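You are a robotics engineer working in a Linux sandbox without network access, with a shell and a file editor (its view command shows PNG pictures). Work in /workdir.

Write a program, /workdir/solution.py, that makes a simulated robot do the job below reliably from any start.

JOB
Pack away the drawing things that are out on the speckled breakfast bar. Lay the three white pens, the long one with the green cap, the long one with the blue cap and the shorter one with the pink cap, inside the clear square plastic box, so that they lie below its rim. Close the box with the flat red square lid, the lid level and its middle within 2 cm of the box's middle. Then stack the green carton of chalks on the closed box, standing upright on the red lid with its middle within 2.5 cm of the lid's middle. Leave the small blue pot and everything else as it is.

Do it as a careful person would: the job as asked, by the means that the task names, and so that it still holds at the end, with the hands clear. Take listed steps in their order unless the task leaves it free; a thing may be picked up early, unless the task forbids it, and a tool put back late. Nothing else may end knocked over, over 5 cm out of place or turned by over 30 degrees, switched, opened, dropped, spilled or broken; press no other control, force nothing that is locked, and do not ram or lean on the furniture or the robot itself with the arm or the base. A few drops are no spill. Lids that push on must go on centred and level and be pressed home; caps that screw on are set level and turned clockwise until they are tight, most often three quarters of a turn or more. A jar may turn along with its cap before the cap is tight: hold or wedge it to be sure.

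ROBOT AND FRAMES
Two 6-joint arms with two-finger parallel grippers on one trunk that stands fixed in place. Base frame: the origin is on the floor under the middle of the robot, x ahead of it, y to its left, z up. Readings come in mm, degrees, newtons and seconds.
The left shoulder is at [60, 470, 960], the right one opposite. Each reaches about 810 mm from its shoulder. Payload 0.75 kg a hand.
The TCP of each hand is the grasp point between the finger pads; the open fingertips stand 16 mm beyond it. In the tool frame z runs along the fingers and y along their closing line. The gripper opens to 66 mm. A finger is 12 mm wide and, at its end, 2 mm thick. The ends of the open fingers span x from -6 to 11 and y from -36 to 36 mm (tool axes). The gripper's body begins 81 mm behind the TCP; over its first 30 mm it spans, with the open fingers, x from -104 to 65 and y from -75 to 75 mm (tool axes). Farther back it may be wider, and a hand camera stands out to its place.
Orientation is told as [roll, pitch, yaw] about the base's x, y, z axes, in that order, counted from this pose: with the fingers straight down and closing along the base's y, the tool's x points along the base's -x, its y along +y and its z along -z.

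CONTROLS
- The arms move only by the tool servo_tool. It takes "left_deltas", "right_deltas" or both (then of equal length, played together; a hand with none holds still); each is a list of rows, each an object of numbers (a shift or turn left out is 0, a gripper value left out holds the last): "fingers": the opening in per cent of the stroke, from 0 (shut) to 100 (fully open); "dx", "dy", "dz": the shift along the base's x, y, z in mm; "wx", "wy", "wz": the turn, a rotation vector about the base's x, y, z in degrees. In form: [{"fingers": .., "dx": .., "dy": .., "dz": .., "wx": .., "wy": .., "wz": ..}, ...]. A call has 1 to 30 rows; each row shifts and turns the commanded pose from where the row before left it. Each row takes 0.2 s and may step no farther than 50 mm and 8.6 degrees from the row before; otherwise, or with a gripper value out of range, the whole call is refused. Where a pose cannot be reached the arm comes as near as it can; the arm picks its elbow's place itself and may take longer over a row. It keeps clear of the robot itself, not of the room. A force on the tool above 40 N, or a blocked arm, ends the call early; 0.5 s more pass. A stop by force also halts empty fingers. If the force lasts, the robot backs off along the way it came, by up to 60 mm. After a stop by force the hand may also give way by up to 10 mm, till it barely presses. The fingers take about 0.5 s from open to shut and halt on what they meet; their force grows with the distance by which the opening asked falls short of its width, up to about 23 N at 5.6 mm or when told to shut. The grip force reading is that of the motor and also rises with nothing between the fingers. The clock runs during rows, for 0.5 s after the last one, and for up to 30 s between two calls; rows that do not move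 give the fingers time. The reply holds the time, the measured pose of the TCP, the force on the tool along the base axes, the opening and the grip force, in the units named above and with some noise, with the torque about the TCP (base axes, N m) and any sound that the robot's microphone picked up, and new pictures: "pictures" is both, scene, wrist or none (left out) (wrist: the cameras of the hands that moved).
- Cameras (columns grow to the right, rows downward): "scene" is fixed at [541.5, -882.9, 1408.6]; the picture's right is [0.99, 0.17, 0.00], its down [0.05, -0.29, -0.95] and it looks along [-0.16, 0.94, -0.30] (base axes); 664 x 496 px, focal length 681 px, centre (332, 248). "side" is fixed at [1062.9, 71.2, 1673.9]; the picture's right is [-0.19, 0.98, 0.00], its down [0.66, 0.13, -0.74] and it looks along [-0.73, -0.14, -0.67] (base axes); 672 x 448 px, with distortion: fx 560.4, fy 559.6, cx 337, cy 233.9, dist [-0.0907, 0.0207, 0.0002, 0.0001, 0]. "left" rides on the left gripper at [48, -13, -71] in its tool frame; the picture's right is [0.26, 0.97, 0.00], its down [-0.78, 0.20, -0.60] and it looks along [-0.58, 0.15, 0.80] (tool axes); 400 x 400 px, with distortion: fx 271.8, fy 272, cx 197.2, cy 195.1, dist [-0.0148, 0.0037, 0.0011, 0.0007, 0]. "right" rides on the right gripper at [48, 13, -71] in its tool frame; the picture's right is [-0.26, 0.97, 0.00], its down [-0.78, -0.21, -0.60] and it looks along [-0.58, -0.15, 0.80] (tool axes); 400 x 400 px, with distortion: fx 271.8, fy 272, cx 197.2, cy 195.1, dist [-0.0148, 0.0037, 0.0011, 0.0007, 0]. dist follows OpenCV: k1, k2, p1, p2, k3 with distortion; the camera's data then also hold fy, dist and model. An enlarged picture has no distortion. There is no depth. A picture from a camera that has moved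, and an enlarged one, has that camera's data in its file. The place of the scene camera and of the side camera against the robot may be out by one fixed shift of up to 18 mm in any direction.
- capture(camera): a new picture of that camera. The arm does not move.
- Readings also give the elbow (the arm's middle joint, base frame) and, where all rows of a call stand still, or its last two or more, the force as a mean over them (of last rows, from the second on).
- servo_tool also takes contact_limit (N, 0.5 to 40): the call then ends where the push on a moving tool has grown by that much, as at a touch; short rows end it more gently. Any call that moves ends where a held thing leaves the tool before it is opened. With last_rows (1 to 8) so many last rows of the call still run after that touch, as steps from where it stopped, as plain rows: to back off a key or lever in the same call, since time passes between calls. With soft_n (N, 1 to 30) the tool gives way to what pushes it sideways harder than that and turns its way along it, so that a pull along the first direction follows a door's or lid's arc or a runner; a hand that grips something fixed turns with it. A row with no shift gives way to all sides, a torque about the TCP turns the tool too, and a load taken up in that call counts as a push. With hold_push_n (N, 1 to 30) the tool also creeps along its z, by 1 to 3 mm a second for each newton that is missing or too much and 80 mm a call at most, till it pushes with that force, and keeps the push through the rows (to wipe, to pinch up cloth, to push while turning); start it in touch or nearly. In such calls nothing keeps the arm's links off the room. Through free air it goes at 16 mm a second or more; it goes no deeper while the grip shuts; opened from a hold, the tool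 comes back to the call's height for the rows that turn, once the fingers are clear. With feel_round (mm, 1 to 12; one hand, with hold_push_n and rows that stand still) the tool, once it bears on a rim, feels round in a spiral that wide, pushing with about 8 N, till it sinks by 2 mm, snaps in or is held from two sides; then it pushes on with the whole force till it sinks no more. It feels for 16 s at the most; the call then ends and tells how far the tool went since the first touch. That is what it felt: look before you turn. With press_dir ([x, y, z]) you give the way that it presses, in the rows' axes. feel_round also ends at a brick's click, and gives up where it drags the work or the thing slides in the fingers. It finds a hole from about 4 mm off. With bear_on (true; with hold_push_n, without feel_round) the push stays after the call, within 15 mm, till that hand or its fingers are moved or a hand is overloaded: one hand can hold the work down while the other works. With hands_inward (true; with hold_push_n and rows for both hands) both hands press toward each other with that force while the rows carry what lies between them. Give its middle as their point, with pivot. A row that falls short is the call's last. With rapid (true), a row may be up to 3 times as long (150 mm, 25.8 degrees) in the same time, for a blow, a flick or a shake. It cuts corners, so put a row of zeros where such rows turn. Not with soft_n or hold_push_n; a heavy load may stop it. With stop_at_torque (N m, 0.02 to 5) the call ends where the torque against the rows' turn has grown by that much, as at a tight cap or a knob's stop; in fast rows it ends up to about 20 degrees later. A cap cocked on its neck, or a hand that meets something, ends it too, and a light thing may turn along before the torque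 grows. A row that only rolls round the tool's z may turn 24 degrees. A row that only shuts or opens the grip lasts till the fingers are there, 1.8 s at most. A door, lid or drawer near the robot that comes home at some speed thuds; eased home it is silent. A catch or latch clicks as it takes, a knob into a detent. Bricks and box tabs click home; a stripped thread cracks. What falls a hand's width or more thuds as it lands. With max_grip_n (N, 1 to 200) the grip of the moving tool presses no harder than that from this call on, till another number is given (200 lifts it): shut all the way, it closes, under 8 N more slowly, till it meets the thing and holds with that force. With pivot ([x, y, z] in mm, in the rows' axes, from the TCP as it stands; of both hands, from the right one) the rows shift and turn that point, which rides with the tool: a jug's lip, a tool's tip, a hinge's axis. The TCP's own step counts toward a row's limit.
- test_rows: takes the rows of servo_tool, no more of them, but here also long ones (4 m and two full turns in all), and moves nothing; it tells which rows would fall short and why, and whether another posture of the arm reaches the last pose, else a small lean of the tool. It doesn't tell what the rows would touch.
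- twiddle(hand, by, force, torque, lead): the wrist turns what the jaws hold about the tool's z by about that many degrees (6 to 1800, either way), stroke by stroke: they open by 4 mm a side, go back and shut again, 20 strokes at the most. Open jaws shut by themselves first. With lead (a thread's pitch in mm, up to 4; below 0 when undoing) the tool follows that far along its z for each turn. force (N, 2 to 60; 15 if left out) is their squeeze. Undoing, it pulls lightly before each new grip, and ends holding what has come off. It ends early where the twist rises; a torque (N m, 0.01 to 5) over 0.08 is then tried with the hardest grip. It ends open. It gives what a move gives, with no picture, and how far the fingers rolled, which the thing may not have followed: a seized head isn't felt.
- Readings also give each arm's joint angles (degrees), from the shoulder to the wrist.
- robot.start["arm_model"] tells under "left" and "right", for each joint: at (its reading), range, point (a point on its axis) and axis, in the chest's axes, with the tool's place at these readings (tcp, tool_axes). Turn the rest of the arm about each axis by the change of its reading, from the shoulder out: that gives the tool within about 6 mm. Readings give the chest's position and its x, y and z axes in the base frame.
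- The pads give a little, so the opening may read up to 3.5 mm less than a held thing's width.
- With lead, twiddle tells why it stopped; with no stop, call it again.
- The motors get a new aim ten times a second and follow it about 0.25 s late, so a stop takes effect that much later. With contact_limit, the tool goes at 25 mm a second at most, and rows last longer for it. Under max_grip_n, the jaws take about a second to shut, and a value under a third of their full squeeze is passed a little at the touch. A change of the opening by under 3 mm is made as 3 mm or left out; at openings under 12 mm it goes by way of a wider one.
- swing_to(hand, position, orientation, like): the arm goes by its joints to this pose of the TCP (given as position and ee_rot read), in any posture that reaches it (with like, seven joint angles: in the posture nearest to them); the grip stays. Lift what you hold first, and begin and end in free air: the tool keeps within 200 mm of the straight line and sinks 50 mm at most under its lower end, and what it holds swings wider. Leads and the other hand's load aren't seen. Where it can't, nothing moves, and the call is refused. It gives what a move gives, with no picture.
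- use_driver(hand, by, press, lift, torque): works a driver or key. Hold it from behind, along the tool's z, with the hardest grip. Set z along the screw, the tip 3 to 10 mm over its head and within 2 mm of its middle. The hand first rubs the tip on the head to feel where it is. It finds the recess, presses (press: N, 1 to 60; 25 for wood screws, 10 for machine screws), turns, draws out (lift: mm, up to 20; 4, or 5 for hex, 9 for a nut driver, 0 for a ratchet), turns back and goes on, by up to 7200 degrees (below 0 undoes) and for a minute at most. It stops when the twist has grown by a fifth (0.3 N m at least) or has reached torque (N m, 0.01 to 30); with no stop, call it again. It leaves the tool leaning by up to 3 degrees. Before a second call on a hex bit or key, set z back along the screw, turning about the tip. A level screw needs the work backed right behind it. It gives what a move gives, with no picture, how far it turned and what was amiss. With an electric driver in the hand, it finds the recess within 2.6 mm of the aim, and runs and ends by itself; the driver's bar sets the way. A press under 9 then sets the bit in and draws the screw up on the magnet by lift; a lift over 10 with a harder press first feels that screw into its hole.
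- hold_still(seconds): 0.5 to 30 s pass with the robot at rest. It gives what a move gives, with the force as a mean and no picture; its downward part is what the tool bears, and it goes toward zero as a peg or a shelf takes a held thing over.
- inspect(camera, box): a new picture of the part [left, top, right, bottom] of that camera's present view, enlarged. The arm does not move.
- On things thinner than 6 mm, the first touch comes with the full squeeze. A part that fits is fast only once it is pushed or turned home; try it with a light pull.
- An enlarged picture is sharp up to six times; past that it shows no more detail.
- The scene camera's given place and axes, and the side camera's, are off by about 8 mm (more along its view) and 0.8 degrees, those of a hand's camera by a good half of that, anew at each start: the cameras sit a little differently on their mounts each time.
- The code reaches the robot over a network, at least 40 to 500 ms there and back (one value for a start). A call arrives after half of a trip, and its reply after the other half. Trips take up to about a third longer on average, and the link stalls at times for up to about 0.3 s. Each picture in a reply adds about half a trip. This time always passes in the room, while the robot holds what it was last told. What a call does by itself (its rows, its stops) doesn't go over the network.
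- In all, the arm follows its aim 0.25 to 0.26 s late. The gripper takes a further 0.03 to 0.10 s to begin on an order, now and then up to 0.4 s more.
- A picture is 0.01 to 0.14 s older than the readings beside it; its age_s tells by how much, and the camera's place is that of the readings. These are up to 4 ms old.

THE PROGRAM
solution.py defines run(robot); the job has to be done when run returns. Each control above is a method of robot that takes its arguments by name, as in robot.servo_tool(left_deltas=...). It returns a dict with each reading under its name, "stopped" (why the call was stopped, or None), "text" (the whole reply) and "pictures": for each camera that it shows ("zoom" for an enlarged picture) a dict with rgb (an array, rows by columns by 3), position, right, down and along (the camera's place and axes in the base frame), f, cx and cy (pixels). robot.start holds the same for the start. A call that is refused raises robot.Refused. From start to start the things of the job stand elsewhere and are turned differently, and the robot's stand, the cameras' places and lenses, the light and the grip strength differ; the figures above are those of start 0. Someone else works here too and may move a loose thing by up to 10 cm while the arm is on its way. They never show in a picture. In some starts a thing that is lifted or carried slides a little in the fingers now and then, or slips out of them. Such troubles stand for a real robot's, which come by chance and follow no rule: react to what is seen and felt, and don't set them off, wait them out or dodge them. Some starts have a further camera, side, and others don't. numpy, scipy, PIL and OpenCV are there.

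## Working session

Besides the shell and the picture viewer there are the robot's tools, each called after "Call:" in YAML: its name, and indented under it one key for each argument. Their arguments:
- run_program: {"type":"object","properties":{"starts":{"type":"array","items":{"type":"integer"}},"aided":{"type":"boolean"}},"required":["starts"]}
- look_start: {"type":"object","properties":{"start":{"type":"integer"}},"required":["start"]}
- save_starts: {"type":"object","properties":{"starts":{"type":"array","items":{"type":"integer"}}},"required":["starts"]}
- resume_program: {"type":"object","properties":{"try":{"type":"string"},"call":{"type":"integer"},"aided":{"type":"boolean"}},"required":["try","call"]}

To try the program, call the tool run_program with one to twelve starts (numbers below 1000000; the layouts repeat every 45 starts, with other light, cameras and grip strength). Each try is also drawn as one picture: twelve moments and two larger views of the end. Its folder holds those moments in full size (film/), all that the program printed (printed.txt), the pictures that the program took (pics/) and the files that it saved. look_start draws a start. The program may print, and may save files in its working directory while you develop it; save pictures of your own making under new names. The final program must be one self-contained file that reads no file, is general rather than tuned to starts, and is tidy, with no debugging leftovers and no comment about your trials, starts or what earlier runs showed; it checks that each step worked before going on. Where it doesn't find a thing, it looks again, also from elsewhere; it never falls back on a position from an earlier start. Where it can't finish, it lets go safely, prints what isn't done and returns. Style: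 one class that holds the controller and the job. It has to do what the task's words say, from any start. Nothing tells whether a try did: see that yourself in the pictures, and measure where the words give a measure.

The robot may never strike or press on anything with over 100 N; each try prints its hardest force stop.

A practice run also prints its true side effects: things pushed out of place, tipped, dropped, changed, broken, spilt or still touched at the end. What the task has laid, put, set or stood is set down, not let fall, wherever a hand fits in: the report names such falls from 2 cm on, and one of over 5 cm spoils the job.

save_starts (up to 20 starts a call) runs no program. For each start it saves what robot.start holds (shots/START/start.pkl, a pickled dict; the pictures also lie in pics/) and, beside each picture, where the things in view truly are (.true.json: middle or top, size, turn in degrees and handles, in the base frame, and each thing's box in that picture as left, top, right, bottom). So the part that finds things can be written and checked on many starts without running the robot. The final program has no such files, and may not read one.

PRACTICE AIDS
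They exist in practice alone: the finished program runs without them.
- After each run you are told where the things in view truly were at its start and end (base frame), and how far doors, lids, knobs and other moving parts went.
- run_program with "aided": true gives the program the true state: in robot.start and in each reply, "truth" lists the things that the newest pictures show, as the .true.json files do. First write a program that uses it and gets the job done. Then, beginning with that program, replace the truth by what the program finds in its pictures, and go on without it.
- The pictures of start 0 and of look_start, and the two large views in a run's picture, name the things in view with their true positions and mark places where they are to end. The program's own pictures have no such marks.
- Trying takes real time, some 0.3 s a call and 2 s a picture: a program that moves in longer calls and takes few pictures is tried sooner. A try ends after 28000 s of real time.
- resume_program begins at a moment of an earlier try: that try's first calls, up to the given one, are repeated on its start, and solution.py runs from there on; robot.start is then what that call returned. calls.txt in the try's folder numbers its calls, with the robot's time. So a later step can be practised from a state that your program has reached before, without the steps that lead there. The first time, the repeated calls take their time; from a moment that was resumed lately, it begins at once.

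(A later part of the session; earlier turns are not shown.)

```bash
cd /workdir; cat src/d_find.py
```

```text
    # ------------------------------------------------------------------ finding things

    @staticmethod
    def chroma(view, sigma):
        """Per pixel, the logarithms of red and of blue against green."""
        light = np.log(blur(view.rgb.astype(np.float32), sigma) + 8)
        return light[..., [0, 2]] - light[..., 1:2]

    def colours(self, view):
        """Per colour of the job, how well each pixel fits it (0 to 1), the bar's own tint taken off."""
        if not hasattr(view, "colours"):
            a, b = np.moveaxis(self.chroma(view, 0.7) - np.float32(self.tint[view.hand]), -1, 0)
            grey = blur(view.rgb.astype(np.float32).mean(-1), 0.6)
            size = int(np.clip(2100 / max(view.pose[2, 3] - BAR, 1), 7, 15)) | 1
            speckle = cv2.getStructuringElement(cv2.MORPH_ELLIPSE, (size, size))
            ground = cv2.morphologyEx(grey, cv2.MORPH_CLOSE, speckle)
            plain = 1 - ramp(cv2.morphologyEx((ground - grey) / (ground + 10), cv2.MORPH_CLOSE, speckle), 0.05, 0.22)
            neutral = (1 - ramp(np.abs(a + 0.3 * b), 0.08, 0.25)) * ramp(grey, 50, 80)
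            white = neutral * (0.7 * ramp(b, -0.02, 0.17) + 0.3 * plain)
            green = ramp(-a - 0.6 * b, 0.1, 0.7)
            view.colours = {
                "red": ramp(a + 0.8 * np.minimum(b, 0), 0.1, 0.9),
                "green": green,
                "print": cv2.morphologyEx(green, cv2.MORPH_CLOSE, np.ones((15, 15), np.uint8)),
                "blue": ramp(np.minimum(b - 0.2, -1.2 * a - 0.05), 0, 0.4),
                "pink": ramp(np.minimum(a - 0.03, b - 0.08), 0, 0.22) * (1 - ramp(a - b, 0.2, 0.4)),
                "white": white,
                "clear": white + 0.8 * (1 - ramp(np.log(ground + 1), 4.7, 5.55))}
        return view.colours

    def parts(self, name):
        """The convex parts of a thing that stand out: their corners in its own frame, and their colour."""
        half = HALVES[name]
        if name in PENS:
            ring, joint = heading(np.arange(0, 360, 30))[:, [2, 0, 1]] * half[1], PENS[name][2] - half[0]
            spans = ((-half[0], joint), name), ((joint, half[0]), "white")
            return [(np.vstack([ring + [x, 0, 0] for x in ends]), colour) for ends, colour in spans]
        if name == "box":
            arc = BOX_CORNER * heading(np.linspace(0, 90, 4)) + half - [BOX_CORNER, BOX_CORNER, 0.5]
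            points = (corners([1, 1, 1])[:, None] * arc).reshape(-1, 3)
            return [(points - BOX_TAPER * np.sign(points) * [1, 1, 0] * (points[:, 2:] < 0), "white")]
        if name == "lid":
            plate = [corners([LID / 2 - inset, LID / 2 - inset, rise]) for inset, rise in ((0.6, 2.2), (2.6, PLATE / 2))]
            return [(np.vstack(plate) + (PLUG_DEPTH / 2 - 0.3) * UP, "red")]
        return [(corners(half), "print")]

    def layers(self, name):
        """Level cuts through a thing: colour, height over its middle, span along x, half width, rim."""
        x, y, z = HALVES[name]
        if name in PENS:
            joint = PENS[name][2] - x
            return [(name, 0, (-x, joint), y, 8), ("white", 0, (joint, x), y, 8)]
        return {"box": [("white", h, (-x, x), y, 30) for h in (5 - z, z - 3)],
                "lid": [("red", z, (-x, x), y, 20)],
                "carton": [("print", h, (-x, x), y, 15) for h in (10 - z, 0, z - 10)]}[name]

    @staticmethod
    def hidden(eye, points, blocks):
        """Which points lie behind one of the blocks as seen from the eye, or from each of several."""
        behind = np.zeros(eye.shape[:-1] + points.shape[:-1], bool)
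        for t, half in blocks.values():
            start = ((eye - t[:3, 3]) @ t[:3, :3])[..., None, :]
            run = (points - t[:3, 3]) @ t[:3, :3] - start + 1e-6
            middle, spread = -start / run, np.abs(half / run)
            enter, leave = (middle - spread).max(-1), (middle + spread).min(-1)
            behind = behind | ((enter < leave) & (enter < 0.99) & (leave > 0))
        return behind

    def screens(self, name):
        """The things that can hide this one."""
        return self.thing_blocks([name, *PENS] + ["box"] * (name not in PENS))

    def visible(self, view, points, name):
        seen = self.sample(view.open, self.project(view, points))
        seen[seen] = ~self.hidden(view.pose[:3, 3], points[seen], {**self.screens(name), **view.blocks})
        return seen

    def guesses(self, name, views, middle, reach):
        """The best level poses of a thing round this middle, from its colours in the views."""
        cell = 2.5 if name in PENS else 4.0
        size = np.hypot(*HALVES[name][:2]) + 30
        axes = [np.arange(-r - size, r + size, cell) + m for m, r in zip(middle, np.broadcast_to(reach, 2))]
        shape, span = tuple(map(len, axes)), np.arange(-int(size / cell), int(size / cell) + 1) * cell
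        evidence = []
        for colour, height, *_ in self.layers(name):
            points = grid(*axes, [middle[2] + height])
            total, count = np.zeros((2, len(points)), np.float32)
            for view in views:
                seen = self.visible(view, points, name) & ((points[:, 0] > self.edge) | (colour != "white"))
                total[seen] += self.sample(self.colours(view)[colour], self.project(view, points[seen]))
                count += seen
            evidence.append(((total + 0.03) / (count + 0.1)).reshape(shape))
        yaws = np.arange(0, {"box": 90, "lid": 90, "carton": 180}.get(name, 360), 5)
        best, best_yaw = np.full(shape, -1.0), np.zeros(shape)
        for yaw in yaws:
            x, y, _ = (grid(span, span, [0]) @ about(2, yaw)).T.reshape(3, len(span), -1)
            scores = []
            for image, (_, _, (low, high), half, rim) in zip(evidence, self.layers(name)):
                out = np.maximum.reduce([low - x, x - high, np.abs(y) - half])
                core, ring = 1 - ramp(out, -cell, 0), ramp(out, 0, cell) * (out < rim)
                scores.append(cv2.filter2D(image, -1, np.float32(core / core.sum() - 0.7 * ring / ring.sum())))
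            score = (np.mean(scores, 0) + np.min(scores, 0)) / 2
            best_yaw[score > best] = yaw
            best = np.maximum(best, score)
        spots = grid(*axes, [middle[2]]).reshape(*shape, 3)
        best[np.any(np.abs(spots - middle)[..., :2] > reach, -1) | (spots[..., 0] < self.edge)] = -1
        found = []
        while len(found) < 3 and best.max() > 0.12:
            at = np.unravel_index(best.argmax(), shape)
            found.append(pose(spots[at], about(2, best_yaw[at])))
            best[np.linalg.norm(spots - spots[at], axis=-1) < 25] = -1
        return found

    def outline(self, view, points, spacing=4.0):
        """Points along the outline of a convex part in a view, and the outward normals in the picture."""
        pixels = self.project(view, points)
        ring = cv2.convexHull(np.float32(pixels), returnPoints=False)[:, 0]
        runs = pixels[np.roll(ring, -1)] - pixels[ring]
        marks = np.r_[0, np.cumsum(np.linalg.norm(runs, axis=1))]
        where = np.linspace(0, marks[-1], int(np.clip(marks[-1] / spacing, 1, 1200)), endpoint=False)
        side, share = np.divmod(np.interp(where, marks, np.arange(len(marks))), 1)
        side, share = np.minimum(side.astype(int), len(ring) - 1), share[:, None]
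        spots = points[ring[side]] * (1 - share) + points[np.roll(ring, -1)[side]] * share
        return spots, unit(runs[side] + 1e-9)[:, ::-1] * [1, -1]

    def fit(self, name, views, start, freedom, reach=9.0):
        """Fit a thing's outline to the views; the columns of freedom say how it may shift and turn.

        Returns its pose, how many spots of the outline are in sight, what share of them was met,
        how loosely they fix the pose, and how well the inside of each part has its colour.
        """
        parts, t = self.parts(name), start
        swell = np.array([SWELL.get(colour, (0.0, 0.4)) for _, colour in parts])
        prior = np.linalg.inv(block_diag(freedom @ freedom.T, np.diag(swell[:, 1] ** 2)))
        for reach in (reach, reach, 0.6 * reach, 0.4 * reach, 3.0, 2.5):
            rates, miss, count = [np.zeros((0, len(prior)))], [np.zeros(0)], 0
            for view in views:
                for k, (part, colour) in enumerate(parts):
                    points, normals = self.outline(view, carry(t, part))
                    seen = self.visible(view, points, name)
                    if not seen.any():
                        continue
                    points, normals = points[seen], normals[seen]
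                    pixels = self.project(view, points) + swell[k, 0] * normals
                    image = self.colours(view)["clear" if name == "box" else colour]
                    shift, fall = self.find_steps(image, pixels, normals, round(2 * reach) / 2)
                    rate = self.pose_rates(self.pixel_rates(view, points), points, t[:3, 3])
                    rate = np.c_[np.sum(rate * normals[..., None], 1), np.eye(len(parts))[[k] * len(points)]]
                    good, count = fall > (0.15 if colour == "white" else 0.2), count + len(points)
                    rates.append(rate[good])
                    miss.append(shift[good])
            rates, miss, step = np.vstack(rates), np.concatenate(miss), np.zeros(len(prior))
            gone = np.r_[offset(start, t), np.zeros(len(parts))]
            for scale in (2 * reach, reach, reach / 2, max(reach / 3, 1.2)):
                weight = 0.4 / (1 + ((rates @ step - miss) / scale) ** 2) ** 2
                normal = (rates.T * weight) @ rates + prior
                step = np.linalg.solve(normal, (rates.T * weight) @ miss - prior @ gone)
            t = moved(t, step[:3], step[3:6])
        found = Record(pose=t, count=count, met=np.sum(np.abs(rates @ step - miss) < 1.6) / (count + 5),
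                       doubt=np.sqrt(np.linalg.eigvalsh(np.linalg.inv(normal)[:6, :6]).max()),
                       fillings=self.fillings(name, views, t))
        found.filling = min(found.fillings, default=0.0)
        found.good = found.met > 0.5 and found.filling > 0.55
        return found

    def fillings(self, name, views, t):
        """For each part in sight, how well the views show its colour where it would be at this pose."""
        shares = []
        for part, colour in self.parts(name):
            inside = part.mean(0) + grid(*[np.linspace(-0.4, 0.4, 5)] * 3) * np.ptp(part, axis=0) * [1, 0.7, 0.7]
            points = carry(t, inside)
            values = np.concatenate([self.sample(self.colours(view)[colour], self.project(view, points))
                                     [self.visible(view, points, name)] for view in views])
            if len(values) >= 10:
                shares.append(values.mean())
        return shares

    def bare_share(self, name, view):
        """The share of a thing's outline inside which the view shows neither its colour nor glare."""
        bare, colours = [np.zeros(5)], self.colours(view)
        for part, colour in self.parts(name):
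            points, normals = self.outline(view, carry(self.things[name], part))
            inward = -normals * view.lens[0, 0] / np.linalg.norm(points - view.pose[:3, 3], axis=1, keepdims=True)
            depths = np.array([3, 6.5] if name in PENS else [4, 7, 10])[:, None, None]
            inside = self.sample(np.maximum(colours[colour], colours["white"]), self.project(view, points) + depths * inward)
            bare.append(inside.max(0)[self.visible(view, points, name)] < 0.3)
        return np.concatenate(bare).mean()

    def find(self, name, views, middle, reach):
        """Look for a thing in these views, round a place; says whether it is now known."""
        rests = {"lid": [POT_HEIGHT, BOX_HEIGHT - PLUG_DEPTH / 2, 0.0],
                 "carton": [0.0, BOX_HEIGHT + PLATE] if self.closed() else [0.0]}
        guesses = [guess for rest in rests.get(name, [0.0])
                   for guess in self.guesses(name, views, np.r_[middle[:2], BAR + rest + HALVES[name][2]], reach)]
        if name in self.things and name not in PENS:
            guesses.append(self.things[name] if name == "lid" else pose(self.things[name][:3, 3], about(2, yaw_of(self.things[name]))))
        fits = [self.fit(name, views, guess, 10 * (LOOSE if name == "lid" else LEVEL)) for guess in guesses]
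        fits = [f for f in fits if f.good and f.doubt < 2.5 and len(f.fillings) == len(self.parts(name))]
        if fits:
            self.know(name, max(fits, key=lambda f: f.met * f.filling).pose)
        return bool(fits)

    def know(self, name, t):
        """Note where a thing is; what lies in the box goes along with it."""
        if name == "box" and name in self.things:
            t = t @ pose(rotation=about(2, -90 * np.round(yaw_of(np.linalg.inv(self.things[name]) @ t) / 90)))
            for pen in self.packed:
                self.things[pen] = t @ np.linalg.inv(self.things[name]) @ self.things[pen]
        self.things[name] = t
        self.lost.discard(name)

    def apart(self, a, b):
        return np.linalg.norm(self.things[a][:2, 3] - self.things[b][:2, 3])

    def review(self, view, target=None):
        """Check the known places against a view; says whether it shows the target in its place.

        The place of a pen or the lid is trimmed from a steep view. Raises Trouble if a thing has gone.
        """
        confirmed, gone = False, set()
        for name in set(THINGS) - self.packed - self.lost - ({"box"} if self.closed() else set()):
            t = self.things[name]
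            dip = unit(view.pose[:3, 3] - t[:3, 3])[2]
            if self.holder(name) or dip < 0.25:
                continue
            found, bare = self.fit(name, [view], t, 3 * LEVEL), self.bare_share(name, view) > 0.22
            shift, trims = np.abs(offset(t, found.pose)).max(), name not in ("box", "carton") and dip > 0.5
            if not found.good:
                if found.count >= 45 and (bare or (found.met < 0.2 and name != "box")):
                    gone.add(name)
            elif shift > (5 if name == target and found.doubt < 1.2 and not trims else 10):
                gone.add(name)
            elif name == target and found.doubt < 2 and not bare:
                confirmed = True
                if trims:
                    self.know(name, found.pose)
        self.lost |= gone
        if gone:
            raise Trouble(f"not seen where expected: {', '.join(sorted(gone))}")
        return confirmed

    def cap_in_box(self, name, view):
        """Whether the view shows a pen's cap through the box's opening and over its floor."""
        box, half = self.things["box"], BOX / 2 - BOX_WALL
        spots = carry(box, grid(*[np.arange(2 - half, half, 1.5)] * 2, [12 - BOX_HEIGHT / 2]))
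        pixels = self.project(view, spots)
        at_rim = carry(np.linalg.inv(box), self.cast(view, pixels, BAR + BOX_HEIGHT))
        seen = self.visible(view, spots, "box") & (np.abs(at_rim[:, :2]).max(1) < half)
        area = 1.5 ** 2 * np.sum(seen & (self.sample(self.colours(view)[name], pixels) > 0.6))
        return area > 0.25 * PENS[name][1] * PENS[name][2]

    # ------------------------------------------------------------------ looking round

    def viewpoint(self, hand, points, screens, distances, rises, alone):
        """The merit and the joints of the best free pose from which a hand's camera sees the points."""
        far, rise, azimuth, roll = grid(distances, rises, np.arange(0, 360, 24), np.arange(0, 360, 30)).T
        axes = about(2, azimuth + 7 * rise) @ about(1, 90 + rise) @ about(2, roll)
        cameras = pose(points.mean(0) - far[:, None] * (axes @ unit(np.array([0.0, -0.1, 1.0]))), axes)
        q = self.joints_for(hand, cameras @ np.linalg.inv(self.mount(hand)))
        free = (self.leeway(q) > 4) & (np.abs(q[:, 3]) < 80)
        free[free] = self.clearance(hand, q[free], STROKE, alone=alone) > 25
        if not free.any():
            return -np.inf, None
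        q, cameras = q[free], cameras[free]
        picture = self.robot.start["pictures"][hand]
        eye = Record(hand=hand, rgb=picture["rgb"], lens=self.lens(picture), gap=STROKE, pose=cameras)
        screens = {**screens, **({} if alone else self.arm_blocks(OTHER[hand]))}
        seen = self.sample(self.open_part(eye), self.project(eye, points)) & ~self.hidden(cameras[:, :3, 3], points, screens)
        before = np.array(self.looked_from[hand][-8:] + [np.full(6, 999.0)])
        novelty = np.minimum(np.linalg.norm((q[:, None] - before) * JOINT_COST, axis=2).min(1), 45)
        merit = (150 * seen.mean(1) + novelty - 40 * cameras[:, 2, 2] - 0.05 * far[free]
                 - 0.3 * np.linalg.norm((q - self.joints(hand)) * JOINT_COST, axis=1))
        return merit.max(), q[merit.argmax()]

    def look(self, points, screens, hands=HANDS, distances=(270, 330, 400), rises=(40, 55, 70, 85), alone=True):
        """Bring the better placed of these hands' cameras to see the points, and take a picture.

        With alone, the other arm makes way unless it holds something.
        """
        options = [(*self.viewpoint(hand, points, screens, distances, rises, alone and not self.held[OTHER[hand]]), hand)
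                   for hand in hands if not self.held[hand]]
        _, q, hand = max(options, key=lambda option: option[0], default=(0, None, None))
        if q is None:
            raise Trouble("no camera can be brought to look there")
        if alone and not self.held[OTHER[hand]]:
            self.rest(OTHER[hand])
        self.looked_from[hand].append(q)
        self.travel(hand, q)
        self.set_gap(hand, STROKE)
        return self.snap(hand)

    def look_at(self, name, **options):
        points = carry(self.things[name], grid(*[[-1.2, -0.6, 0, 0.6, 1.2]] * 2, [-1, 1]) * HALVES[name])
        if name == "box" and "lid" in self.things and self.apart("lid", "box") < 90:
            options = {"rises": (18, 26, 34), **options}
        return self.look(points, self.screens(name), **options)

    def verify(self, name, hand):
        """See a thing in its place while this hand stays near it; returns the hand that saw it."""
        if self.review(self.snap(hand), name):
            return hand
        for _ in range(2):
            if self.review(self.look_at(name, hands=[OTHER[hand]], alone=False, distances=(270, 350, 430, 520)), name):
                return OTHER[hand]
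        self.lost.add(name)
        raise Trouble(f"the {name} is not to be seen in its place")

    def unseen_spots(self, name, views, middle, reach):
        """A patch of the least seen places where a thing could be, near the middle."""
        spots = grid(*(np.arange(m - r, m + r + 1, 27) for m, r in zip(middle, reach)), [BAR + HALVES[name][2]])
        spots = spots[spots[:, 0] > self.edge]
        for t, half in self.screens(name).values():
            spots = spots[self.block_distance(spots, t, half) > 0]
        times = sum((self.visible(view, spots, name) for view in views), np.zeros(len(spots)))
        spots = spots[times <= np.percentile(times, 10)]
        away = np.linalg.norm(spots[:, :2] - self.things.get(name, pose([*middle, 0]))[:2, 3], axis=1)
        return spots[np.linalg.norm(spots - spots[away.argmin()], axis=1) < 170]

    def search(self, name, views=()):
        """Look for a thing from one new place after another till two looks agree, first where it was last."""
        self.lost.add(name)
        views, known = list(views), name in self.things
        if name in PENS and known and self.apart(name, "box") < BOX:
            if any(self.cap_in_box(name, self.look_at("box", rises=(70, 85))) for _ in range(2)):
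                return self.note_packed(name)
        for attempt in range(0 if known else 4, 10):
            middle, reach = (self.things[name][:2, 3], (135, 135)) if attempt < 4 else (WORK_MIDDLE, WORK_REACH)
            if attempt >= 2:
                views.append(self.look(self.unseen_spots(name, views, middle, reach), self.screens(name)))
            elif attempt or not views:
                views.append(self.look_at(name))
            if self.find(name, views, middle, reach):
                self.lost.add(name)
                views.append(self.look_at(name))
                if self.find(name, views, self.things[name][:2, 3], 20):
                    return
        raise Trouble(f"the {name} was not found")

    def survey(self):
        """Look over the near middle of the bar with both hands, calibrate them and find the things."""
        self.fences = {"low": (pose([750, 0, 1000]), [500, 900, 100]), "far": (pose([830, 0, 1200]), [300, 900, 500]),
                       **{hand: (pose([650, -780 * MIRROR[hand], 1200]), [300, 380, 300]) for hand in HANDS}}
        views = []
        for hand in sorted(HANDS, key=lambda hand: abs(self.reading[hand + "_position"][1])):
            for x, y in ((400, 0), (400, 170), (540, 150), (580, 0), (540, -130), (400, -180), (370, -60), (450, 60)):
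                spots = grid([-90, -30, 30, 90], [-90, -30, 30, 90], [0]) + [x, -MIRROR[hand] * y, BAR]
                views.append(self.look(spots, {}, [hand], (310, 360, 410)))
        self.build_map(views)
        views = [view for view in views if view.placed]
        self.lost = {name for name in THINGS if not self.find(name, views, WORK_MIDDLE, WORK_REACH)}
        self.merge_views(views)
        self.search_lost(THINGS)
        self.things["pot"] = pose(np.r_[self.things["lid"][:2, 3], BAR + POT_HEIGHT / 2], about(2, yaw_of(self.things["lid"])))
        self.fence_in()

    def search_lost(self, names):
        for name in names:
            if name in self.lost:
                self.search(name)

    def fence_in(self):
        """Keep the arms out of the parts of the bar where nothing of the job is."""
        x, y = np.array([t[:2, 3] for t in self.things.values()]).T
        back = self.things["pot"][0, 3] + 135
        behind = y[x > back - 110]
        side = min(behind.min(initial=np.inf), self.things["box"][1, 3]) - 95
        self.fences = {"back": (pose([back + 400, side - 400, 1200]), [400, 400, 400]),
                       "right": (pose([self.edge + 440, y.min() - 700, 1000]), [400, 400, 180])}
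```

```bash
cd /workdir; cat src/e_job.py
```

```text
    # ------------------------------------------------------------------ planning and gripping

    def merits(self, hand, tools, backs, enough=9.0, **options):
        """How much room the hand has at these poses and on its way there; -inf where it has none.

        The way comes from the poses shifted by backs.
        """
        q = self.joints_for(hand, np.stack([moved(tools, share * backs) for share in (0, 0.4, 1)]))
        leeway = np.minimum(self.leeway(q).min(0), 50 - np.abs(q[0] - q[2]).max(-1))
        room = np.where(leeway > 0, enough, -np.inf)
        for joints, spare in zip(q, (0, 2, 8)):
            open_ = room > 1
            room[open_] = np.minimum(room[open_], self.clearance(hand, joints[open_], alone=True, **options) - spare)
        ease = 0.3 * np.minimum(leeway, 12) + 0.08 * np.minimum(q[0, :, 2] - 50, 0) - 0.01 * np.abs(q[0, :, 3])
        return np.where(room > 1, room + ease, -np.inf)

    def choose(self, name, grips, backs, bonus, gap, then, skip=(), **options):
        """The best grip on a thing after which it can also be put where it belongs, or None."""
        ranked = []
        for hand in HANDS:
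            merits = bonus + self.merits(hand, grips, backs, gap=gap, skip=[name, *skip], **options)
            ranked += [(merits[k], hand, k) for k in np.argsort(-merits)[:400] if np.isfinite(merits[k])]
        best, tried = None, {hand: [] for hand in HANDS}
        for merit, hand, k in sorted(ranked, reverse=True):
            if best and merit < best.merit:
                break
            if len(tried[hand]) >= (10 if best else 30) or any(np.abs(offset(t, grips[k])).max() < 9 for t in tried[hand]):
                continue
            tried[hand].append(grips[k])
            load = Record(name=name, pose=np.linalg.inv(grips[k]) @ self.things[name])
            merit += min(0.0, then(hand, load, self.joints_for(hand, grips[k])).merit - 8)
            if merit > (best.merit if best else -np.inf):
                best = Record(merit=merit, hand=hand, load=load, back=backs[k], gap=gap)
        return best

    def best_pose(self, hand, tools, backs, bonus, near, **options):
        """The best of these poses, those near the given joint readings preferred."""
        way = np.linalg.norm((self.joints_for(hand, tools) - near) * JOINT_COST, axis=1)
        merits = bonus - 0.03 * way + self.merits(hand, tools, backs, **options)
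        k = merits.argmax()
        return Record(merit=merits[k], index=k, tool=tools[k], back=np.broadcast_to(backs, (len(tools), 3))[k])

    def carried_straight(self, hand, near, tools):
        """For each pose, whether the tool gets there in a straight line from these joint readings."""
        start = self.tool_at(hand, near)
        move = offset(start, tools) * np.linspace(0, 1, 12)[:, None, None]
        q = self.joints_for(hand, moved(start, move[..., :3], move[..., 3:]))
        return (self.leeway(q).min(0) > -2) & (np.abs(np.diff(q, axis=0)).max((0, 2)) < 40)

    def step_to(self, hand, tool, within, step=8.0):
        """Move the tool a short way straight to a pose, and trim it there."""
        self.slide(hand, tool, step)
        if self.settle(hand, tool, within, 3) > within + 5:
            raise Trouble(f"the {hand} hand did not get to its place")

    def take(self, plan, widths, force=200.0):
        """Go to a thing, close in on it step by step while seeing that it stays, and shut the fingers."""
        hand, name = plan.hand, plan.load.name
        to_grip = np.linalg.inv(plan.load.pose)
        self.rest(OTHER[hand])
        self.withdraw(hand)
        hover = self.joints_for(hand, moved(self.things[name] @ to_grip, plan.back))
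        ends = [hover, self.joints(hand)]
        self.set_gap(hand, next((gap for gap in (STROKE, 45) if self.clearance(hand, ends, gap).min() > 12), plan.gap))
        self.travel(hand, hover)
        eye = self.verify(name, hand)
        self.set_gap(hand, plan.gap)
        self.way_out[hand] = self.tool(hand)
        for share, within in ((0.65, 4.0), (0.3, 1.6), (0.0, 1.6)):
            self.step_to(hand, moved(self.things[name] @ to_grip, share * plan.back), within)
            if share or eye != hand:
                self.review(self.snap(eye), name)
        self.set_gap(hand, 0, force)
        if not widths[0] < self.gap(hand) < widths[1]:
            self.lost.add(name)
            self.set_gap(hand, max(plan.gap, self.gap(hand) + 8))
            raise Trouble(f"the fingers did not get hold of the {name}")
        self.held[hand] = Record(name=name, pose=plan.load.pose, widths=widths)
        return hand

    def holder(self, name):
        return next((hand for hand, load in self.held.items() if load and load.name == name), None)

    def check_hold(self, hand):
        if self.gap(hand) < self.held[hand].widths[0]:
            name = self.held[hand].name
            self.let_go(hand, self.gap(hand))
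            raise Trouble(f"the {name} has left the fingers")

    def watch(self, hand, view):
        """Learn from a view how the load sits in this hand; says whether the view showed it."""
        self.check_hold(hand)
        load, tool = self.held[hand], self.tool(hand)
        freedom = block_diag(tool[:3, :3], tool[:3, :3]) @ IN_GRIP
        found = self.fit(load.name, [view], tool @ load.pose, freedom, 20.0)
        if found.good and found.doubt < 2.5:
            load.pose = np.linalg.inv(tool) @ found.pose
        return found.good and found.doubt < 2.5

    def lower(self, hand, onto, goal, heights):
        """Carry a load to the tool pose that goal gives and down by steps, watched by the other hand."""
        name = self.held[hand].name
        self.rest(OTHER[hand])
        self.travel(hand, self.joints_for(hand, moved(goal(), 32 * UP)))
        for attempt in range(4):
            points = np.vstack([carry(t, corners(half)) for t, half in
                                (self.thing_blocks()[thing] for thing in (name, onto))])
            view = self.look(points, self.thing_blocks([name, onto, "box", *PENS]), rises=(30, 40, 55))
            self.way_out[hand] = moved(self.tool(hand), 40 * UP)
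            if self.watch(hand, view) and self.review(view, onto):
                break
        else:
            self.lost.add(onto)
            raise Trouble(f"the {name} and the {onto} are not both to be seen")
        for height in heights:
            self.step_to(hand, moved(goal(), height * UP), 1.2 if height == heights[-1] else 3.0)
            view = self.snap(OTHER[hand])
            if not self.watch(hand, view):
                raise Trouble(f"the {name} is no longer seen in the fingers")
            self.review(view)

    def let_go(self, hand, gap):
        load, self.held[hand] = self.held[hand], None
        self.things[load.name] = self.tool(hand) @ load.pose
        self.lost.add(load.name)
        self.set_gap(hand, gap)

    def push(self, spot, direction, distance, depth, name, **options):
        """Push an upright face along a direction, the fingertips reaching down past a spot on its upper edge."""
        lean, roll, flip = grid(np.arange(-20, 61, 10), np.arange(-45, 46, 15), [0, 180]).T
        facing = about(2, np.degrees(np.arctan2(direction[1], direction[0])))
        axes = facing @ about(0, roll) @ about(1, -lean) @ about(2, flip) @ TOOL_DOWN
        plans = []
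        for gap, chosen in ((56.0, roll == 0), (0.0, np.ones(len(roll), bool))):
            tips = np.vstack([self.finger_points(gap, side, np.linspace(0, 0.5, 30)) for side in (-1, 1)])
            tips = carry(pose(rotation=axes[chosen]), tips)
            drop = tips[..., 2].min(1)
            lead = np.where(tips[..., 2] < drop[:, None] + depth, tips @ direction, -np.inf).max(1)
            across = np.cross(UP, direction)
            aside = (axes[chosen] @ [FINGER_MIDDLE, 0, TIP - 3]) @ across
            starts = pose(spot - np.outer(lead + 9, direction) - np.outer(drop + depth, UP) - np.outer(aside, across),
                          axes[chosen])
            run = (distance + 9) * direction
            bonus = 5.0 * (gap > 0) - 0.04 * np.abs(lean[chosen] - 15) - 0.04 * np.abs(roll[chosen])
            for hand in HANDS:
                ends = self.leeway(self.joints_for(hand, moved(starts, run))) > 0
                plan = self.best_pose(hand, starts, 50 * UP, np.where(ends, bonus, -np.inf), self.joints(hand),
                                      gap=gap, **options)
                plans.append((plan.merit, hand, gap, plan.tool))
        merit, hand, gap, start = max(plans, key=lambda plan: plan[0])
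        if not np.isfinite(merit):
            raise Trouble("no hand can push there")
        self.rest(OTHER[hand])
        self.withdraw(hand)
        self.set_gap(hand, 56)
        self.travel(hand, self.joints_for(hand, moved(start, 50 * UP)))
        self.review(self.snap(hand), name)
        self.set_gap(hand, gap)
        self.way_out[hand] = self.tool(hand)
        self.step_to(hand, moved(start, (depth + 6) * UP), 2.0, 12)
        self.review(self.snap(hand), name)
        self.step_to(hand, start, 1.5)
        self.lost.add(name)
        for share in (0.5, 0.85, 1.0):
            self.way_out[hand] = moved(start, share * run - 25 * direction + 55 * UP)
            self.slide(hand, moved(start, share * run), 5)
        self.settle(hand, moved(start, run), 1.5, 2)
        self.slide(hand, moved(start, run - 8 * direction + 6 * UP), 8)
        self.withdraw(hand)

    # ------------------------------------------------------------------ the pens

    def plan_pen(self, name):
        t, (reach, radius, _) = self.things[name], HALVES[name]
        along, pitch, roll, flip = grid(np.linspace(-0.6, 0.6, 7) * reach, np.arange(-45, 46, 7.5),
                                        np.arange(-24, 25, 6), [0, 180]).T
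        axes = about(2, yaw_of(t)) @ about(0, roll) @ about(1, pitch) @ about(2, flip) @ TOOL_DOWN
        lowest = (corners([5, radius + 2, 0]) @ axes[:, 2, :, None])[..., 0].min(1)
        grip = np.c_[np.full(len(axes), FINGER_MIDDLE), np.zeros(len(axes)), TIP + (radius - 0.8 + lowest) / axes[:, 2, 2]]
        grips = pose(t[:3, 3] + np.outer(along, t[:3, 0]) - (axes @ grip[..., None])[..., 0], axes)
        bonus = -0.04 * np.abs(pitch) - 0.006 * roll ** 2 - 0.002 * along ** 2
        plans = [self.choose(name, grips, -60 * unit(axes[:, :, 2] - 0.4 * UP), bonus + extra, gap, self.pen_place, low=True)
                 for gap, extra in ((27.0, 1.5), (21.0, 0.0))]
        return max(filter(None, plans), key=lambda plan: plan.merit, default=None)

    def pen_place(self, hand, load, near):
        """The best pose in which to let go of a pen in the box, its lower end just over the floor."""
        box, (reach, radius, _) = self.things["box"], HALVES[load.name]
        yaws = np.arange(45, 360, 90 if reach > BOX / 2 - 20 else 45)
        yaw, lane, along, pitch, roll = grid(yaws, np.arange(-36, 37, 12), [-14, 0, 14],
                                             np.array([-15, -8, 0, 8, 15]) * 57.3 / reach, [-20, -10, 0, 10, 20]).T
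        level = box[:3, :3] @ about(2, yaw)
        rise = BOX_WALL + 4 + radius + reach * np.abs(np.sin(np.radians(pitch))) - BOX_HEIGHT / 2
        pens = pose(box[:3, 3] + (level @ np.c_[along, lane, rise][..., None])[..., 0], level @ about(1, pitch) @ about(0, roll))
        ends = carry(pens, np.array([[-reach, 0, 0], [reach, 0, 0]]))
        spare = self.box_distance(ends, True).min(1) - radius
        fits = spare > 3
        bonus = (0.3 * np.minimum(spare - 10, 0) - 0.15 * np.abs(pitch) - 0.04 * np.abs(roll)
                 + 0.08 * np.abs(lane) * (not self.packed))
        tools = pens[fits] @ np.linalg.inv(load.pose)
        for other in self.packed:
            line = carry(pens, np.outer(np.linspace(-reach, reach, 9), [1, 0, 0]))
            bonus += 0.6 * np.minimum(self.block_distance(line, self.things[other], HALVES[other]).min(1) - radius - 7, 0)
        hopeful = np.argsort(-bonus[fits] + 99 * (self.leeway(self.joints_for(hand, tools)) < 0))[:350]
        return self.best_pose(hand, tools[hopeful], 115 * UP, bonus[fits][hopeful], near, gap=22.0, low=True, inside=True,
                              load=load, skip=self.packed)

    def make_room(self, name, merit):
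        """Slide the box a little away from a pen that lies too close to it; says whether it did."""
        box, options = self.things["box"], []
        for direction, distance in ((heading(yaw_of(box) + turn_), d) for turn_ in (0, 90, 180, 270) for d in (22, 40)):
            goal = moved(box, distance * direction)
            rim = carry(goal, self.parts("box")[0][0])
            walls = np.vstack([carry(goal, grid(np.linspace(-1, 1, 9), np.linspace(-1, 1, 9), [-1, 0, 1]) * HALVES["box"] * 0.97), rim])
            others = self.thing_blocks(["box", *self.packed]).values()
            if (np.linalg.norm(self.box_pushed + distance * direction) < 44 and goal[0, 3] > self.edge + 62
                    and direction @ unit(box[:3, 3] - self.things[name][:3, 3]) > 0.3
                    and all(self.block_distance(walls, *block).min() > 10 for block in others)):
                self.know("box", goal)
                plan = self.plan_pen(name)
                self.know("box", box)
                if plan and plan.merit > merit + 2:
                    options.append((plan.merit - 0.03 * distance, distance, direction))
        if options:
            _, distance, direction = max(options, key=lambda option: option[0])
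            self.push(box[:3, 3] + (BOX / 2 - BOX_WALL) * direction + BOX_HEIGHT / 2 * UP, direction, distance, 16, "box", inside=True)
            self.box_pushed += distance * direction
            self.know("box", moved(box, distance * direction))
            self.search("box")
        return bool(options)

    def pack_pen(self, name):
        if not self.holder(name):
            plan = self.plan_pen(name)
            if (not plan or plan.merit < 3) and self.make_room(name, plan.merit if plan else -np.inf):
                plan = self.plan_pen(name)
            if not plan:
                raise Trouble(f"no hand can get at the {name} pen")
            self.withdraw(self.take(plan, (7, 18)))
        hand = self.holder(name)
        self.check_hold(hand)
        place = self.pen_place(hand, self.held[hand], self.joints(hand))
        if not np.isfinite(place.merit):
            raise Trouble(f"the {name} pen cannot be brought into the box as it is held")
        self.rest(OTHER[hand])
        self.travel(hand, self.joints_for(hand, moved(place.tool, place.back)))
        self.check_hold(hand)
        eye = self.verify("box", hand)
        self.way_out[hand] = self.tool(hand)
        self.step_to(hand, moved(place.tool, 72 * UP), 3.0, 12)
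        self.review(self.snap(eye))
        self.step_to(hand, moved(place.tool, 20 * UP), 3.5, 12)
        self.slide(hand, place.tool, 7)
        self.check_hold(hand)
        self.let_go(hand, 22)
        self.withdraw(hand)
        self.set_gap(hand, STROKE)
        if self.cap_in_box(name, self.snap(hand)):
            self.note_packed(name)

    def note_packed(self, name):
        t = self.things[name]
        self.know(name, pose(np.r_[t[:2, 3], BAR + BOX_WALL + HALVES[name][2]], about(2, yaw_of(t))))
        self.packed.add(name)
```

```bash
cd /workdir; cat src/f_lid.py src/g_carton.py src/z_tail.py; cat dev.py; cat replay.py; cat ds.py; cat sv.py
```

```text
    # ------------------------------------------------------------------ the lid

    def seat(self):
        """The lid's pose on the closed box, in the quarter turn that is nearest to how it lies."""
        box = self.things["box"]
        quarter = 90 * np.round((yaw_of(self.things["lid"]) - yaw_of(box)) / 90)
        return box @ pose((BOX_HEIGHT / 2 + PLATE - HALVES["lid"][2]) * UP, about(2, quarter))

    def closed(self):
        """Whether the lid lies level at the height that it has only with its plug in the box."""
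        if not {"lid", "box"} <= set(self.things) or self.holder("lid"):
            return False
        miss = offset(self.seat(), self.things["lid"])
        return np.hypot(*miss[:2]) < 16 and abs(miss[2]) < 1.9 and np.hypot(*miss[3:5]) < 1.2

    @staticmethod
    def pitched(tool, tilt):
        """A hand with one finger over the other, turned about its tips to point down by this angle."""
        angle = (tilt + np.degrees(np.arcsin(tool[..., 2, 2]))) * np.sign(tool[..., 2, 1])
        return tool @ pose(TIP * UP, about(0, angle)) @ pose(-TIP * UP)

    def plan_lid(self):
        """The best way to pinch the lid's edge, the fingers pointing at its middle."""
        lid = self.things["lid"]
        azimuth, tilt, flip = grid((np.arange(0, 360, 90)[:, None] + np.arange(-30, 31, 10)).ravel(),
                                   [3, 7, 11, 16, 22], [-90, 90]).T
        toward, axes = heading(azimuth), about(2, azimuth) @ about(1, 90 + tilt) @ about(2, flip)
        reach = (LID / 2 - LID_BITE) / np.cos(np.radians(wrap(azimuth, 90)))
        grips = lid @ pose(0.5 * UP - reach[:, None] * toward - axes @ [FINGER_MIDDLE, 0, TIP], axes)
        bonus = -0.25 * np.abs(tilt - 4) - 0.006 * wrap(azimuth, 90) ** 2
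        return self.choose("lid", grips, -55 * toward @ lid[:3, :3].T, bonus, 32.0, self.lid_place, enough=12.0,
                           skip=["pot"])

    def lid_left_short(self, load, quarter, tilt):
        """The hand's pose with the lid lying on the box, so far short that a finger fits under it."""
        tool = np.linalg.inv(load.pose)
        side = 90 * np.round(np.degrees(np.arctan2(tool[1, 2], tool[0, 2])) / 90)
        bite = LID / 2 + (carry(tool, self.finger_points(0, 1, [0])) @ heading(side)).max()
        short = max(bite - (LID - BOX) / 2 + 5, 14.0)
        lid = pose([-short, 0, BOX_HEIGHT / 2 + 4.3], about(1, LID_SLOPE) @ about(2, -side))
        return self.pitched(self.things["box"] @ pose(rotation=about(2, quarter)) @ lid @ tool, tilt)

    def lid_place(self, hand, load, near):
        quarter, tilt = grid([0, 90, 180, 270], [2, 5, 9, 13, 17]).T
        tools = self.lid_left_short(load, quarter, tilt)
        options = dict(gap=30.0, skip=["box", *PENS], load=load, enough=12.0)
        backs = -40 * unit(tools[:, :3, 2] * [1, 1, 0])
        bonus = np.minimum(self.merits(hand, tools, 55 * UP, **options) - 9, 0) - 0.3 * tilt + 4
        place = self.best_pose(hand, tools, backs, bonus - 9 * ~self.carried_straight(hand, near, tools), near, **options)
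        place.way = quarter[place.index], tilt[place.index]
        return place

    def lay_lid(self):
        """Carry the lid to the box and leave it lying on the rim, a little short of its seat."""
        if not self.holder("lid"):
            if self.apart("lid", "box") > BOX:
                self.search("box")
            plan = self.plan_lid()
            if not plan:
                raise Trouble("no hand can get at the lid")
            hand = self.take(plan, (5, 17))
            self.held[hand].pose = np.linalg.inv(self.pitched(np.linalg.inv(plan.load.pose), -1.0))
            self.way_out[hand] = None
            self.slide(hand, moved(self.pitched(self.tool(hand), 1.0), 30 * UP), 8)
            self.watch(hand, self.snap(OTHER[hand]))
        hand = self.holder("lid")
        self.check_hold(hand)
        load = self.held[hand]
        place = self.lid_place(hand, load, self.joints(hand))
        if not np.isfinite(place.merit):
            raise Trouble("the lid cannot be brought onto the box as it is held")

        def touching():
            """The pose in which the far end of the lid, as it is held, comes down on the rim."""
            tool = self.lid_left_short(load, *place.way)
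            lowest = carry(tool @ load.pose, corners([LID / 2 - 6, LID / 2 - 6, 0]) - UP)[:, 2].min()
            return moved(tool, max(BAR + BOX_HEIGHT - lowest, 0) * UP)

        self.lower(hand, "box", touching, (18, 7))
        lying = self.lid_left_short(load, *place.way)
        self.slide(hand, touching(), 5)
        self.check_hold(hand)
        self.way_out[hand] = moved(lying, -40 * unit(lying[:3, 2] * [1, 1, 0]))
        self.let_go(hand, 30)
        self.things["lid"] = self.pitched(lying, LID_SLOPE - 1) @ load.pose
        self.slide(hand, lying, 5)
        self.settle(hand, lying, 2.0, 1)
        self.withdraw(hand)
        self.search("lid", [self.snap(OTHER[hand])])

    def close_box(self):
        """Bring the lid one step nearer to its seat: carry it over, or push it home along the rim."""
        seat, lid = self.seat(), self.things["lid"]
        miss = offset(lid, seat)
        shift = miss[:3] @ seat[:3, :3]
        sunk = carry(lid, corners([LID / 2 - 3, LID / 2 - 3, 0]) - UP)[:, 2].min() < BAR + BOX_HEIGHT - 4
        if self.holder("lid") or np.abs(shift).max() > 45 or (sunk and self.plan_lid()):
            return self.lay_lid()
        axis = np.abs(shift[:2]).argmax()
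        direction = np.sign(shift[axis]) * seat[:3, axis]
        distance = abs(shift[axis]) + 0.5 * abs(miss[5]) + 0.5
        spot = np.r_[(lid[:3, 3] + (abs(shift[axis]) + 0.5 - distance - LID / 2) * direction)[:2], BAR + BOX_HEIGHT + 13]
        self.push(spot, direction, distance, 12, "lid", skip=["lid"])
        self.things["lid"] = moved(seat, -shift[1 - axis] * seat[:3, 1 - axis])
        self.search("lid")
        if not self.closed():
            self.search("box")

    # ------------------------------------------------------------------ the carton

    def carton_seat(self):
        return self.things["lid"][:3, 3] + (HALVES["lid"][2] + HALVES["carton"][2]) * UP

    def stacked(self):
        carton = self.things["carton"]
        miss = np.abs(carton[:3, 3] - self.carton_seat())
        return not self.holder("carton") and np.hypot(*miss[:2]) < 15 and miss[2] < 8 and carton[2, 2] > 0.99

    def plan_carton(self):
        """The best way to take the carton by its broad faces, over its middle."""
        lean, skew, flip, depth, aside = grid(np.arange(-90, 91, 7.5), [-12, -6, 0, 6, 12], [0, 180], [24, 45], [0, 12, 24]).T
        axes = about(1, lean) @ about(0, skew) @ about(2, flip) @ TOOL_DOWN
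        pads = np.c_[aside * np.sign(lean), np.zeros(len(lean)), HALVES["carton"][2] - depth]
        grips = self.things["carton"] @ pose(pads - axes @ [FINGER_MIDDLE, 0, 5], axes)
        bonus = -0.02 * np.abs(lean) - 0.6 * np.abs(skew) - 0.05 * depth - 0.25 * aside
        backs = -75 * unit(grips[:, :3, 2] - 0.3 * UP)
        return self.choose("carton", grips, backs, bonus, 62.0, self.carton_place, enough=15.0)

    def carton_on_lid(self, load, yaw):
        return pose(self.carton_seat(), about(2, yaw)) @ np.linalg.inv(load.pose)

    def carton_place(self, hand, load, near):
        yaws = np.arange(0, 360, 10)
        tools = self.carton_on_lid(load, yaws)
        options = dict(gap=62.0, skip=["box", "lid", *PENS], load=load, enough=15.0)
        backs = -65 * unit(tools[:, :3, 2] * [1, 1, 0.5] - 0.25 * UP)
        bonus = np.minimum(self.merits(hand, tools, 35 * UP, **options) - 9, 0)
        place = self.best_pose(hand, tools, backs, bonus - 9 * ~self.carried_straight(hand, near, tools), near, **options)
        place.yaw = yaws[place.index]
        return place

    def stack_carton(self):
        if not self.holder("carton"):
            plan = self.plan_carton()
            if not plan:
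                raise Trouble("no hand can get at the carton")
            hand = self.take(plan, (30, 48), CARTON_GRIP)
            self.way_out[hand] = None
            self.slide(hand, moved(self.tool(hand), 15 * UP), 8)
        hand = self.holder("carton")
        self.check_hold(hand)
        load = self.held[hand]
        place = self.carton_place(hand, load, self.joints(hand))
        if not np.isfinite(place.merit):
            raise Trouble("the carton cannot be brought onto the lid as it is held")
        self.lower(hand, "lid", lambda: self.carton_on_lid(load, place.yaw), (10,))
        self.slide(hand, moved(self.carton_on_lid(load, place.yaw), -1.5 * UP), 4)
        self.check_hold(hand)
        self.way_out[hand] = moved(self.tool(hand), place.back)
        self.let_go(hand, STROKE)
        self.withdraw(hand)
        self.things["carton"] = pose(self.carton_seat(), about(2, place.yaw))
        self.search("carton", [self.snap(OTHER[hand])])

    # ------------------------------------------------------------------ the job

    def work(self):
        """Do the next step that is open; says whether the job is done."""
        for hand in HANDS:
            self.withdraw(hand)
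        if "pot" not in self.things:
            self.survey()
        pens = sorted((name for name in PENS if name not in self.packed), key=lambda name: not self.holder(name))
        self.search_lost(["lid", "carton", "box", *pens[:1]])
        if pens:
            if pens[0] not in self.packed:
                self.pack_pen(pens[0])
        elif not self.closed():
            self.close_box()
        elif not self.stacked():
            self.stack_carton()
        else:
            for hand in HANDS:
                self.rest(hand)
            return True
        return False

    def run(self):
        troubles = 0
        for _ in range(3 * PATIENCE):
            try:
                if self.work():
                    print("The pens are in the box, the lid is on and the carton stands on it.")
                    return
            except Trouble as trouble:
                print(f"Trouble: {trouble}.")
                troubles += 1
                if troubles == PATIENCE:
                    break
        print("Not done.")

def run(robot):
    Packer(robot).run()

import pickle, time, traceback
TN={'lid':'food box lid','carton':'chalks box','box':'food box','green':'green felt pen','blue':'blue felt pen','pink':'pink marker pen'}
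class Dev(Packer):
    def __init__(s, robot):
        np.set_printoptions(precision=1,suppress=True,linewidth=220)
        super().__init__(robot); s.log=[('start',{},robot.start)]; s.f=open('dev.txt','w'); s.views=[]; s.t0=time.time(); s.depth=0
    def note(s,*a):
        print('[%d t%.0f w%.0f]'%(len(s.log)-1,s.reading['time'],time.time()-s.t0),' '*s.depth,*a,file=s.f,flush=True)
    def call(s, control, **a):
        r=super().call(control,**a); s.log.append((control,a,r))
        ex=[l for l in r['text'].split('\n') if ' hand ' in l]
        if ex or r.get('stopped'): s.note('!!',ex,r.get('stopped'))
        return r
    def snap(s,hand):
        v=super().snap(hand); s.views.append((len(s.log)-1,v,dict(s.things)))
        s.note('snap',hand,'#%d'%(len(s.views)-1),v.placed,s.drift[hand][1] if v.placed else '', 'q',np.round(v.q).astype(int)); return v
    def settle(s,hand,tool,*a,**k):
        n=len(s.log); m0=offset(s.tool(hand),tool); r=super().settle(hand,tool,*a,**k); s.note('settle',hand,m0,'->',offset(s.tool(hand),tool),len(s.log)-n); return r
    def know(s,name,t):
        old=s.things.get(name); super().know(name,t); t=s.things[name]
        s.note('know',name,t[:3,3],'yaw %.1f'%yaw_of(t),'tilt %.1f'%np.degrees(np.arccos(min(1,t[2,2]))),'' if old is None else offset(old,t))
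    def set_gap(s,hand,gap,*a,**k):
        n=len(s.log); super().set_gap(hand,gap,*a,**k)
        if len(s.log)>n: s.note('gap',hand,gap,'->',s.gap(hand),s.reading[hand+'_grasp_force'])
    def dump(s):
        for _,v,_ in s.views: v.__dict__.pop('colours',None)
        st={k:v for k,v in s.__dict__.items() if k not in ('robot','f','log','views')}
        pickle.dump(s.log,open('log.pkl','wb')); pickle.dump((st,s.views),open('state.pkl','wb'))
def traced(name):
    def f(s,*a,**k):
        s.note('>',name,*[x for x in a if isinstance(x,(str,int,float))]); s.depth+=1
        try: r=getattr(Packer,name)(s,*a,**k)
        except Trouble as e: s.depth-=1; s.note('<',name,'TROUBLE',e); raise
        s.depth-=1
        if hasattr(r,'merit'): s.note('<',name,'merit %.1f'%r.merit,getattr(r,'hand',''))
        elif isinstance(r,(set,bool,np.bool_)): s.note('<',name,r)
        return r
    return f
for n in 'survey search review verify measure take push plan_pen make_room pack_pen cap_in_box plan_lid close_box lay_lid lower watch stack_carton plan_carton recover give_up'.split():
    if hasattr(Packer,n): setattr(Dev,n,traced(n))
def run(robot):
    d=Dev(robot)
    try: job(d)
    except Exception: d.note(traceback.format_exc()); print(traceback.format_exc()[-600:])
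    finally: d.dump()
# usage: replay.py run_dir [tail]  -- runs the present solution.py (dev build) on logged replies until they part
import sys, pickle, os, importlib.util, numpy as np
log=pickle.load(open(sys.argv[1]+'/log.pkl','rb'))
class End(BaseException): pass
class R:
    class Refused(Exception): pass
    def __init__(s): s.start=log[0][2]; s.i=0
    def __getattr__(s,c):
        def f(**a):
            s.i+=1
            if s.i>=len(log) or log[s.i][0]!=c or set(a)!=set(log[s.i][1]): raise End(f'parted at {s.i}/{len(log)}: {c}')
            return log[s.i][2]
        return f
spec=importlib.util.spec_from_file_location('solution','/workdir/solution.py'); m=importlib.util.module_from_spec(spec); sys.modules['solution']=m; spec.loader.exec_module(m)
os.makedirs('/workdir/v/replay',exist_ok=True); os.chdir('/workdir/v/replay')
try: m.run(R())
except End as e: print(e)
os.system('tail -n %s dev.txt'%(sys.argv[2] if len(sys.argv)>2 else 30))
# dataset of (packer, view, things, valid names) from aided runs
from sv import *
TN={'lid':'food box lid','carton':'chalks box','box':'food box','green':'green felt pen','blue':'blue felt pen','pink':'pink marker pen'}
def dataset(run):
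    p,views,log=state(run); T=[]; cur={}
    for c,a,r in log:
        for t in r.get('truth') or []: cur[t['name']]=t
        T.append(dict(cur))
    first=next(th for i,v,th in views if len(th)>=7)
    ns=[n for n in TN if TN[n] in T[0]]
    A=np.array([T[0][TN[n]]['centre'][:2] for n in ns],float); B=np.array([first[n][:2,3] for n in ns])
    U,S,Vt=np.linalg.svd((B-B.mean(0)).T@(A-A.mean(0))); R=U@Vt; d=B.mean(0)-R@A.mean(0)
    out=[]
    for k,(i,v,th) in enumerate(views):
        if len(th)<7: th=first
        th=dict(th); ok=[]
        for n in TN:
            if TN[n] not in T[i]: continue
            c=np.array(T[i][TN[n]]['centre'],float); c[:2]=R@c[:2]+d
            if np.linalg.norm(c-th[n][:3,3])<3.5: ok.append(n)
            elif n=='box': th[n]=pose(c,about(2,T[i][TN[n]]['yaw']+np.degrees(np.arctan2(R[1,0],R[0,0])))); ok.append(n)
        ok=[n for n in ok if not (n in PENS and (abs(th[n][2,3]-917)>1.5 or p.block_distance(th[n][:3,3],th['box'],HALVES['box'])<0))]
        out.append((k,v,th,ok))
    return p,out
RUNS=['runs/009_start0','runs/010_start2','runs/010_start12','runs/010_start23']
# usage: sv.py run view_numbers...   montage of views with the believed things drawn in
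import sys, pickle, numpy as np, cv2, main as M
from main import *
from off import FakeRobot
from mont import mont
np.set_printoptions(precision=2,suppress=True,linewidth=200)
def state(run):
    st,views=pickle.load(open(run+'/state.pkl','rb')); log=pickle.load(open(run+'/log.pkl','rb'))
    p=Packer(FakeRobot(log[0][2])); p.__dict__.update({k:v for k,v in st.items()}); p.held=dict.fromkeys(HANDS)
    return p,views,log
def draw(p,v,things,k=2):
    im=cv2.resize(v.rgb,None,fx=k,fy=k,interpolation=cv2.INTER_CUBIC)
    for n,t in things.items():
        if n=='pot': continue
        for part,c in p.parts(n):
            pts,_=p.outline(v,carry(t,part))
            for u in p.project(v,pts):
                if np.abs(u).max()<2000: cv2.circle(im,tuple(np.int32((u+0.5)*k)),1,(255,255,0),-1)
    return im
if __name__=='__main__':
    p,views,log=state(sys.argv[1]); ids=list(map(int,sys.argv[2:]))
    ims=[draw(p,views[i][1],views[i][2]) for i in ids]
    for im,i in zip(ims,ids): cv2.putText(im,str(i),(8,30),0,1,(0,255,255),2)
    c=min(len(ims),3 if len(ims)>4 else 2); ims+=[np.zeros_like(ims[0])]*(-len(ims)%c)
    out=np.vstack([np.hstack(ims[i:i+c]) for i in range(0,len(ims),c)]); f=min(1,1500/out.shape[1])
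    cv2.imwrite('v/sv.png',cv2.resize(out,None,fx=f,fy=f,interpolation=cv2.INTER_AREA)[...,::-1])
```

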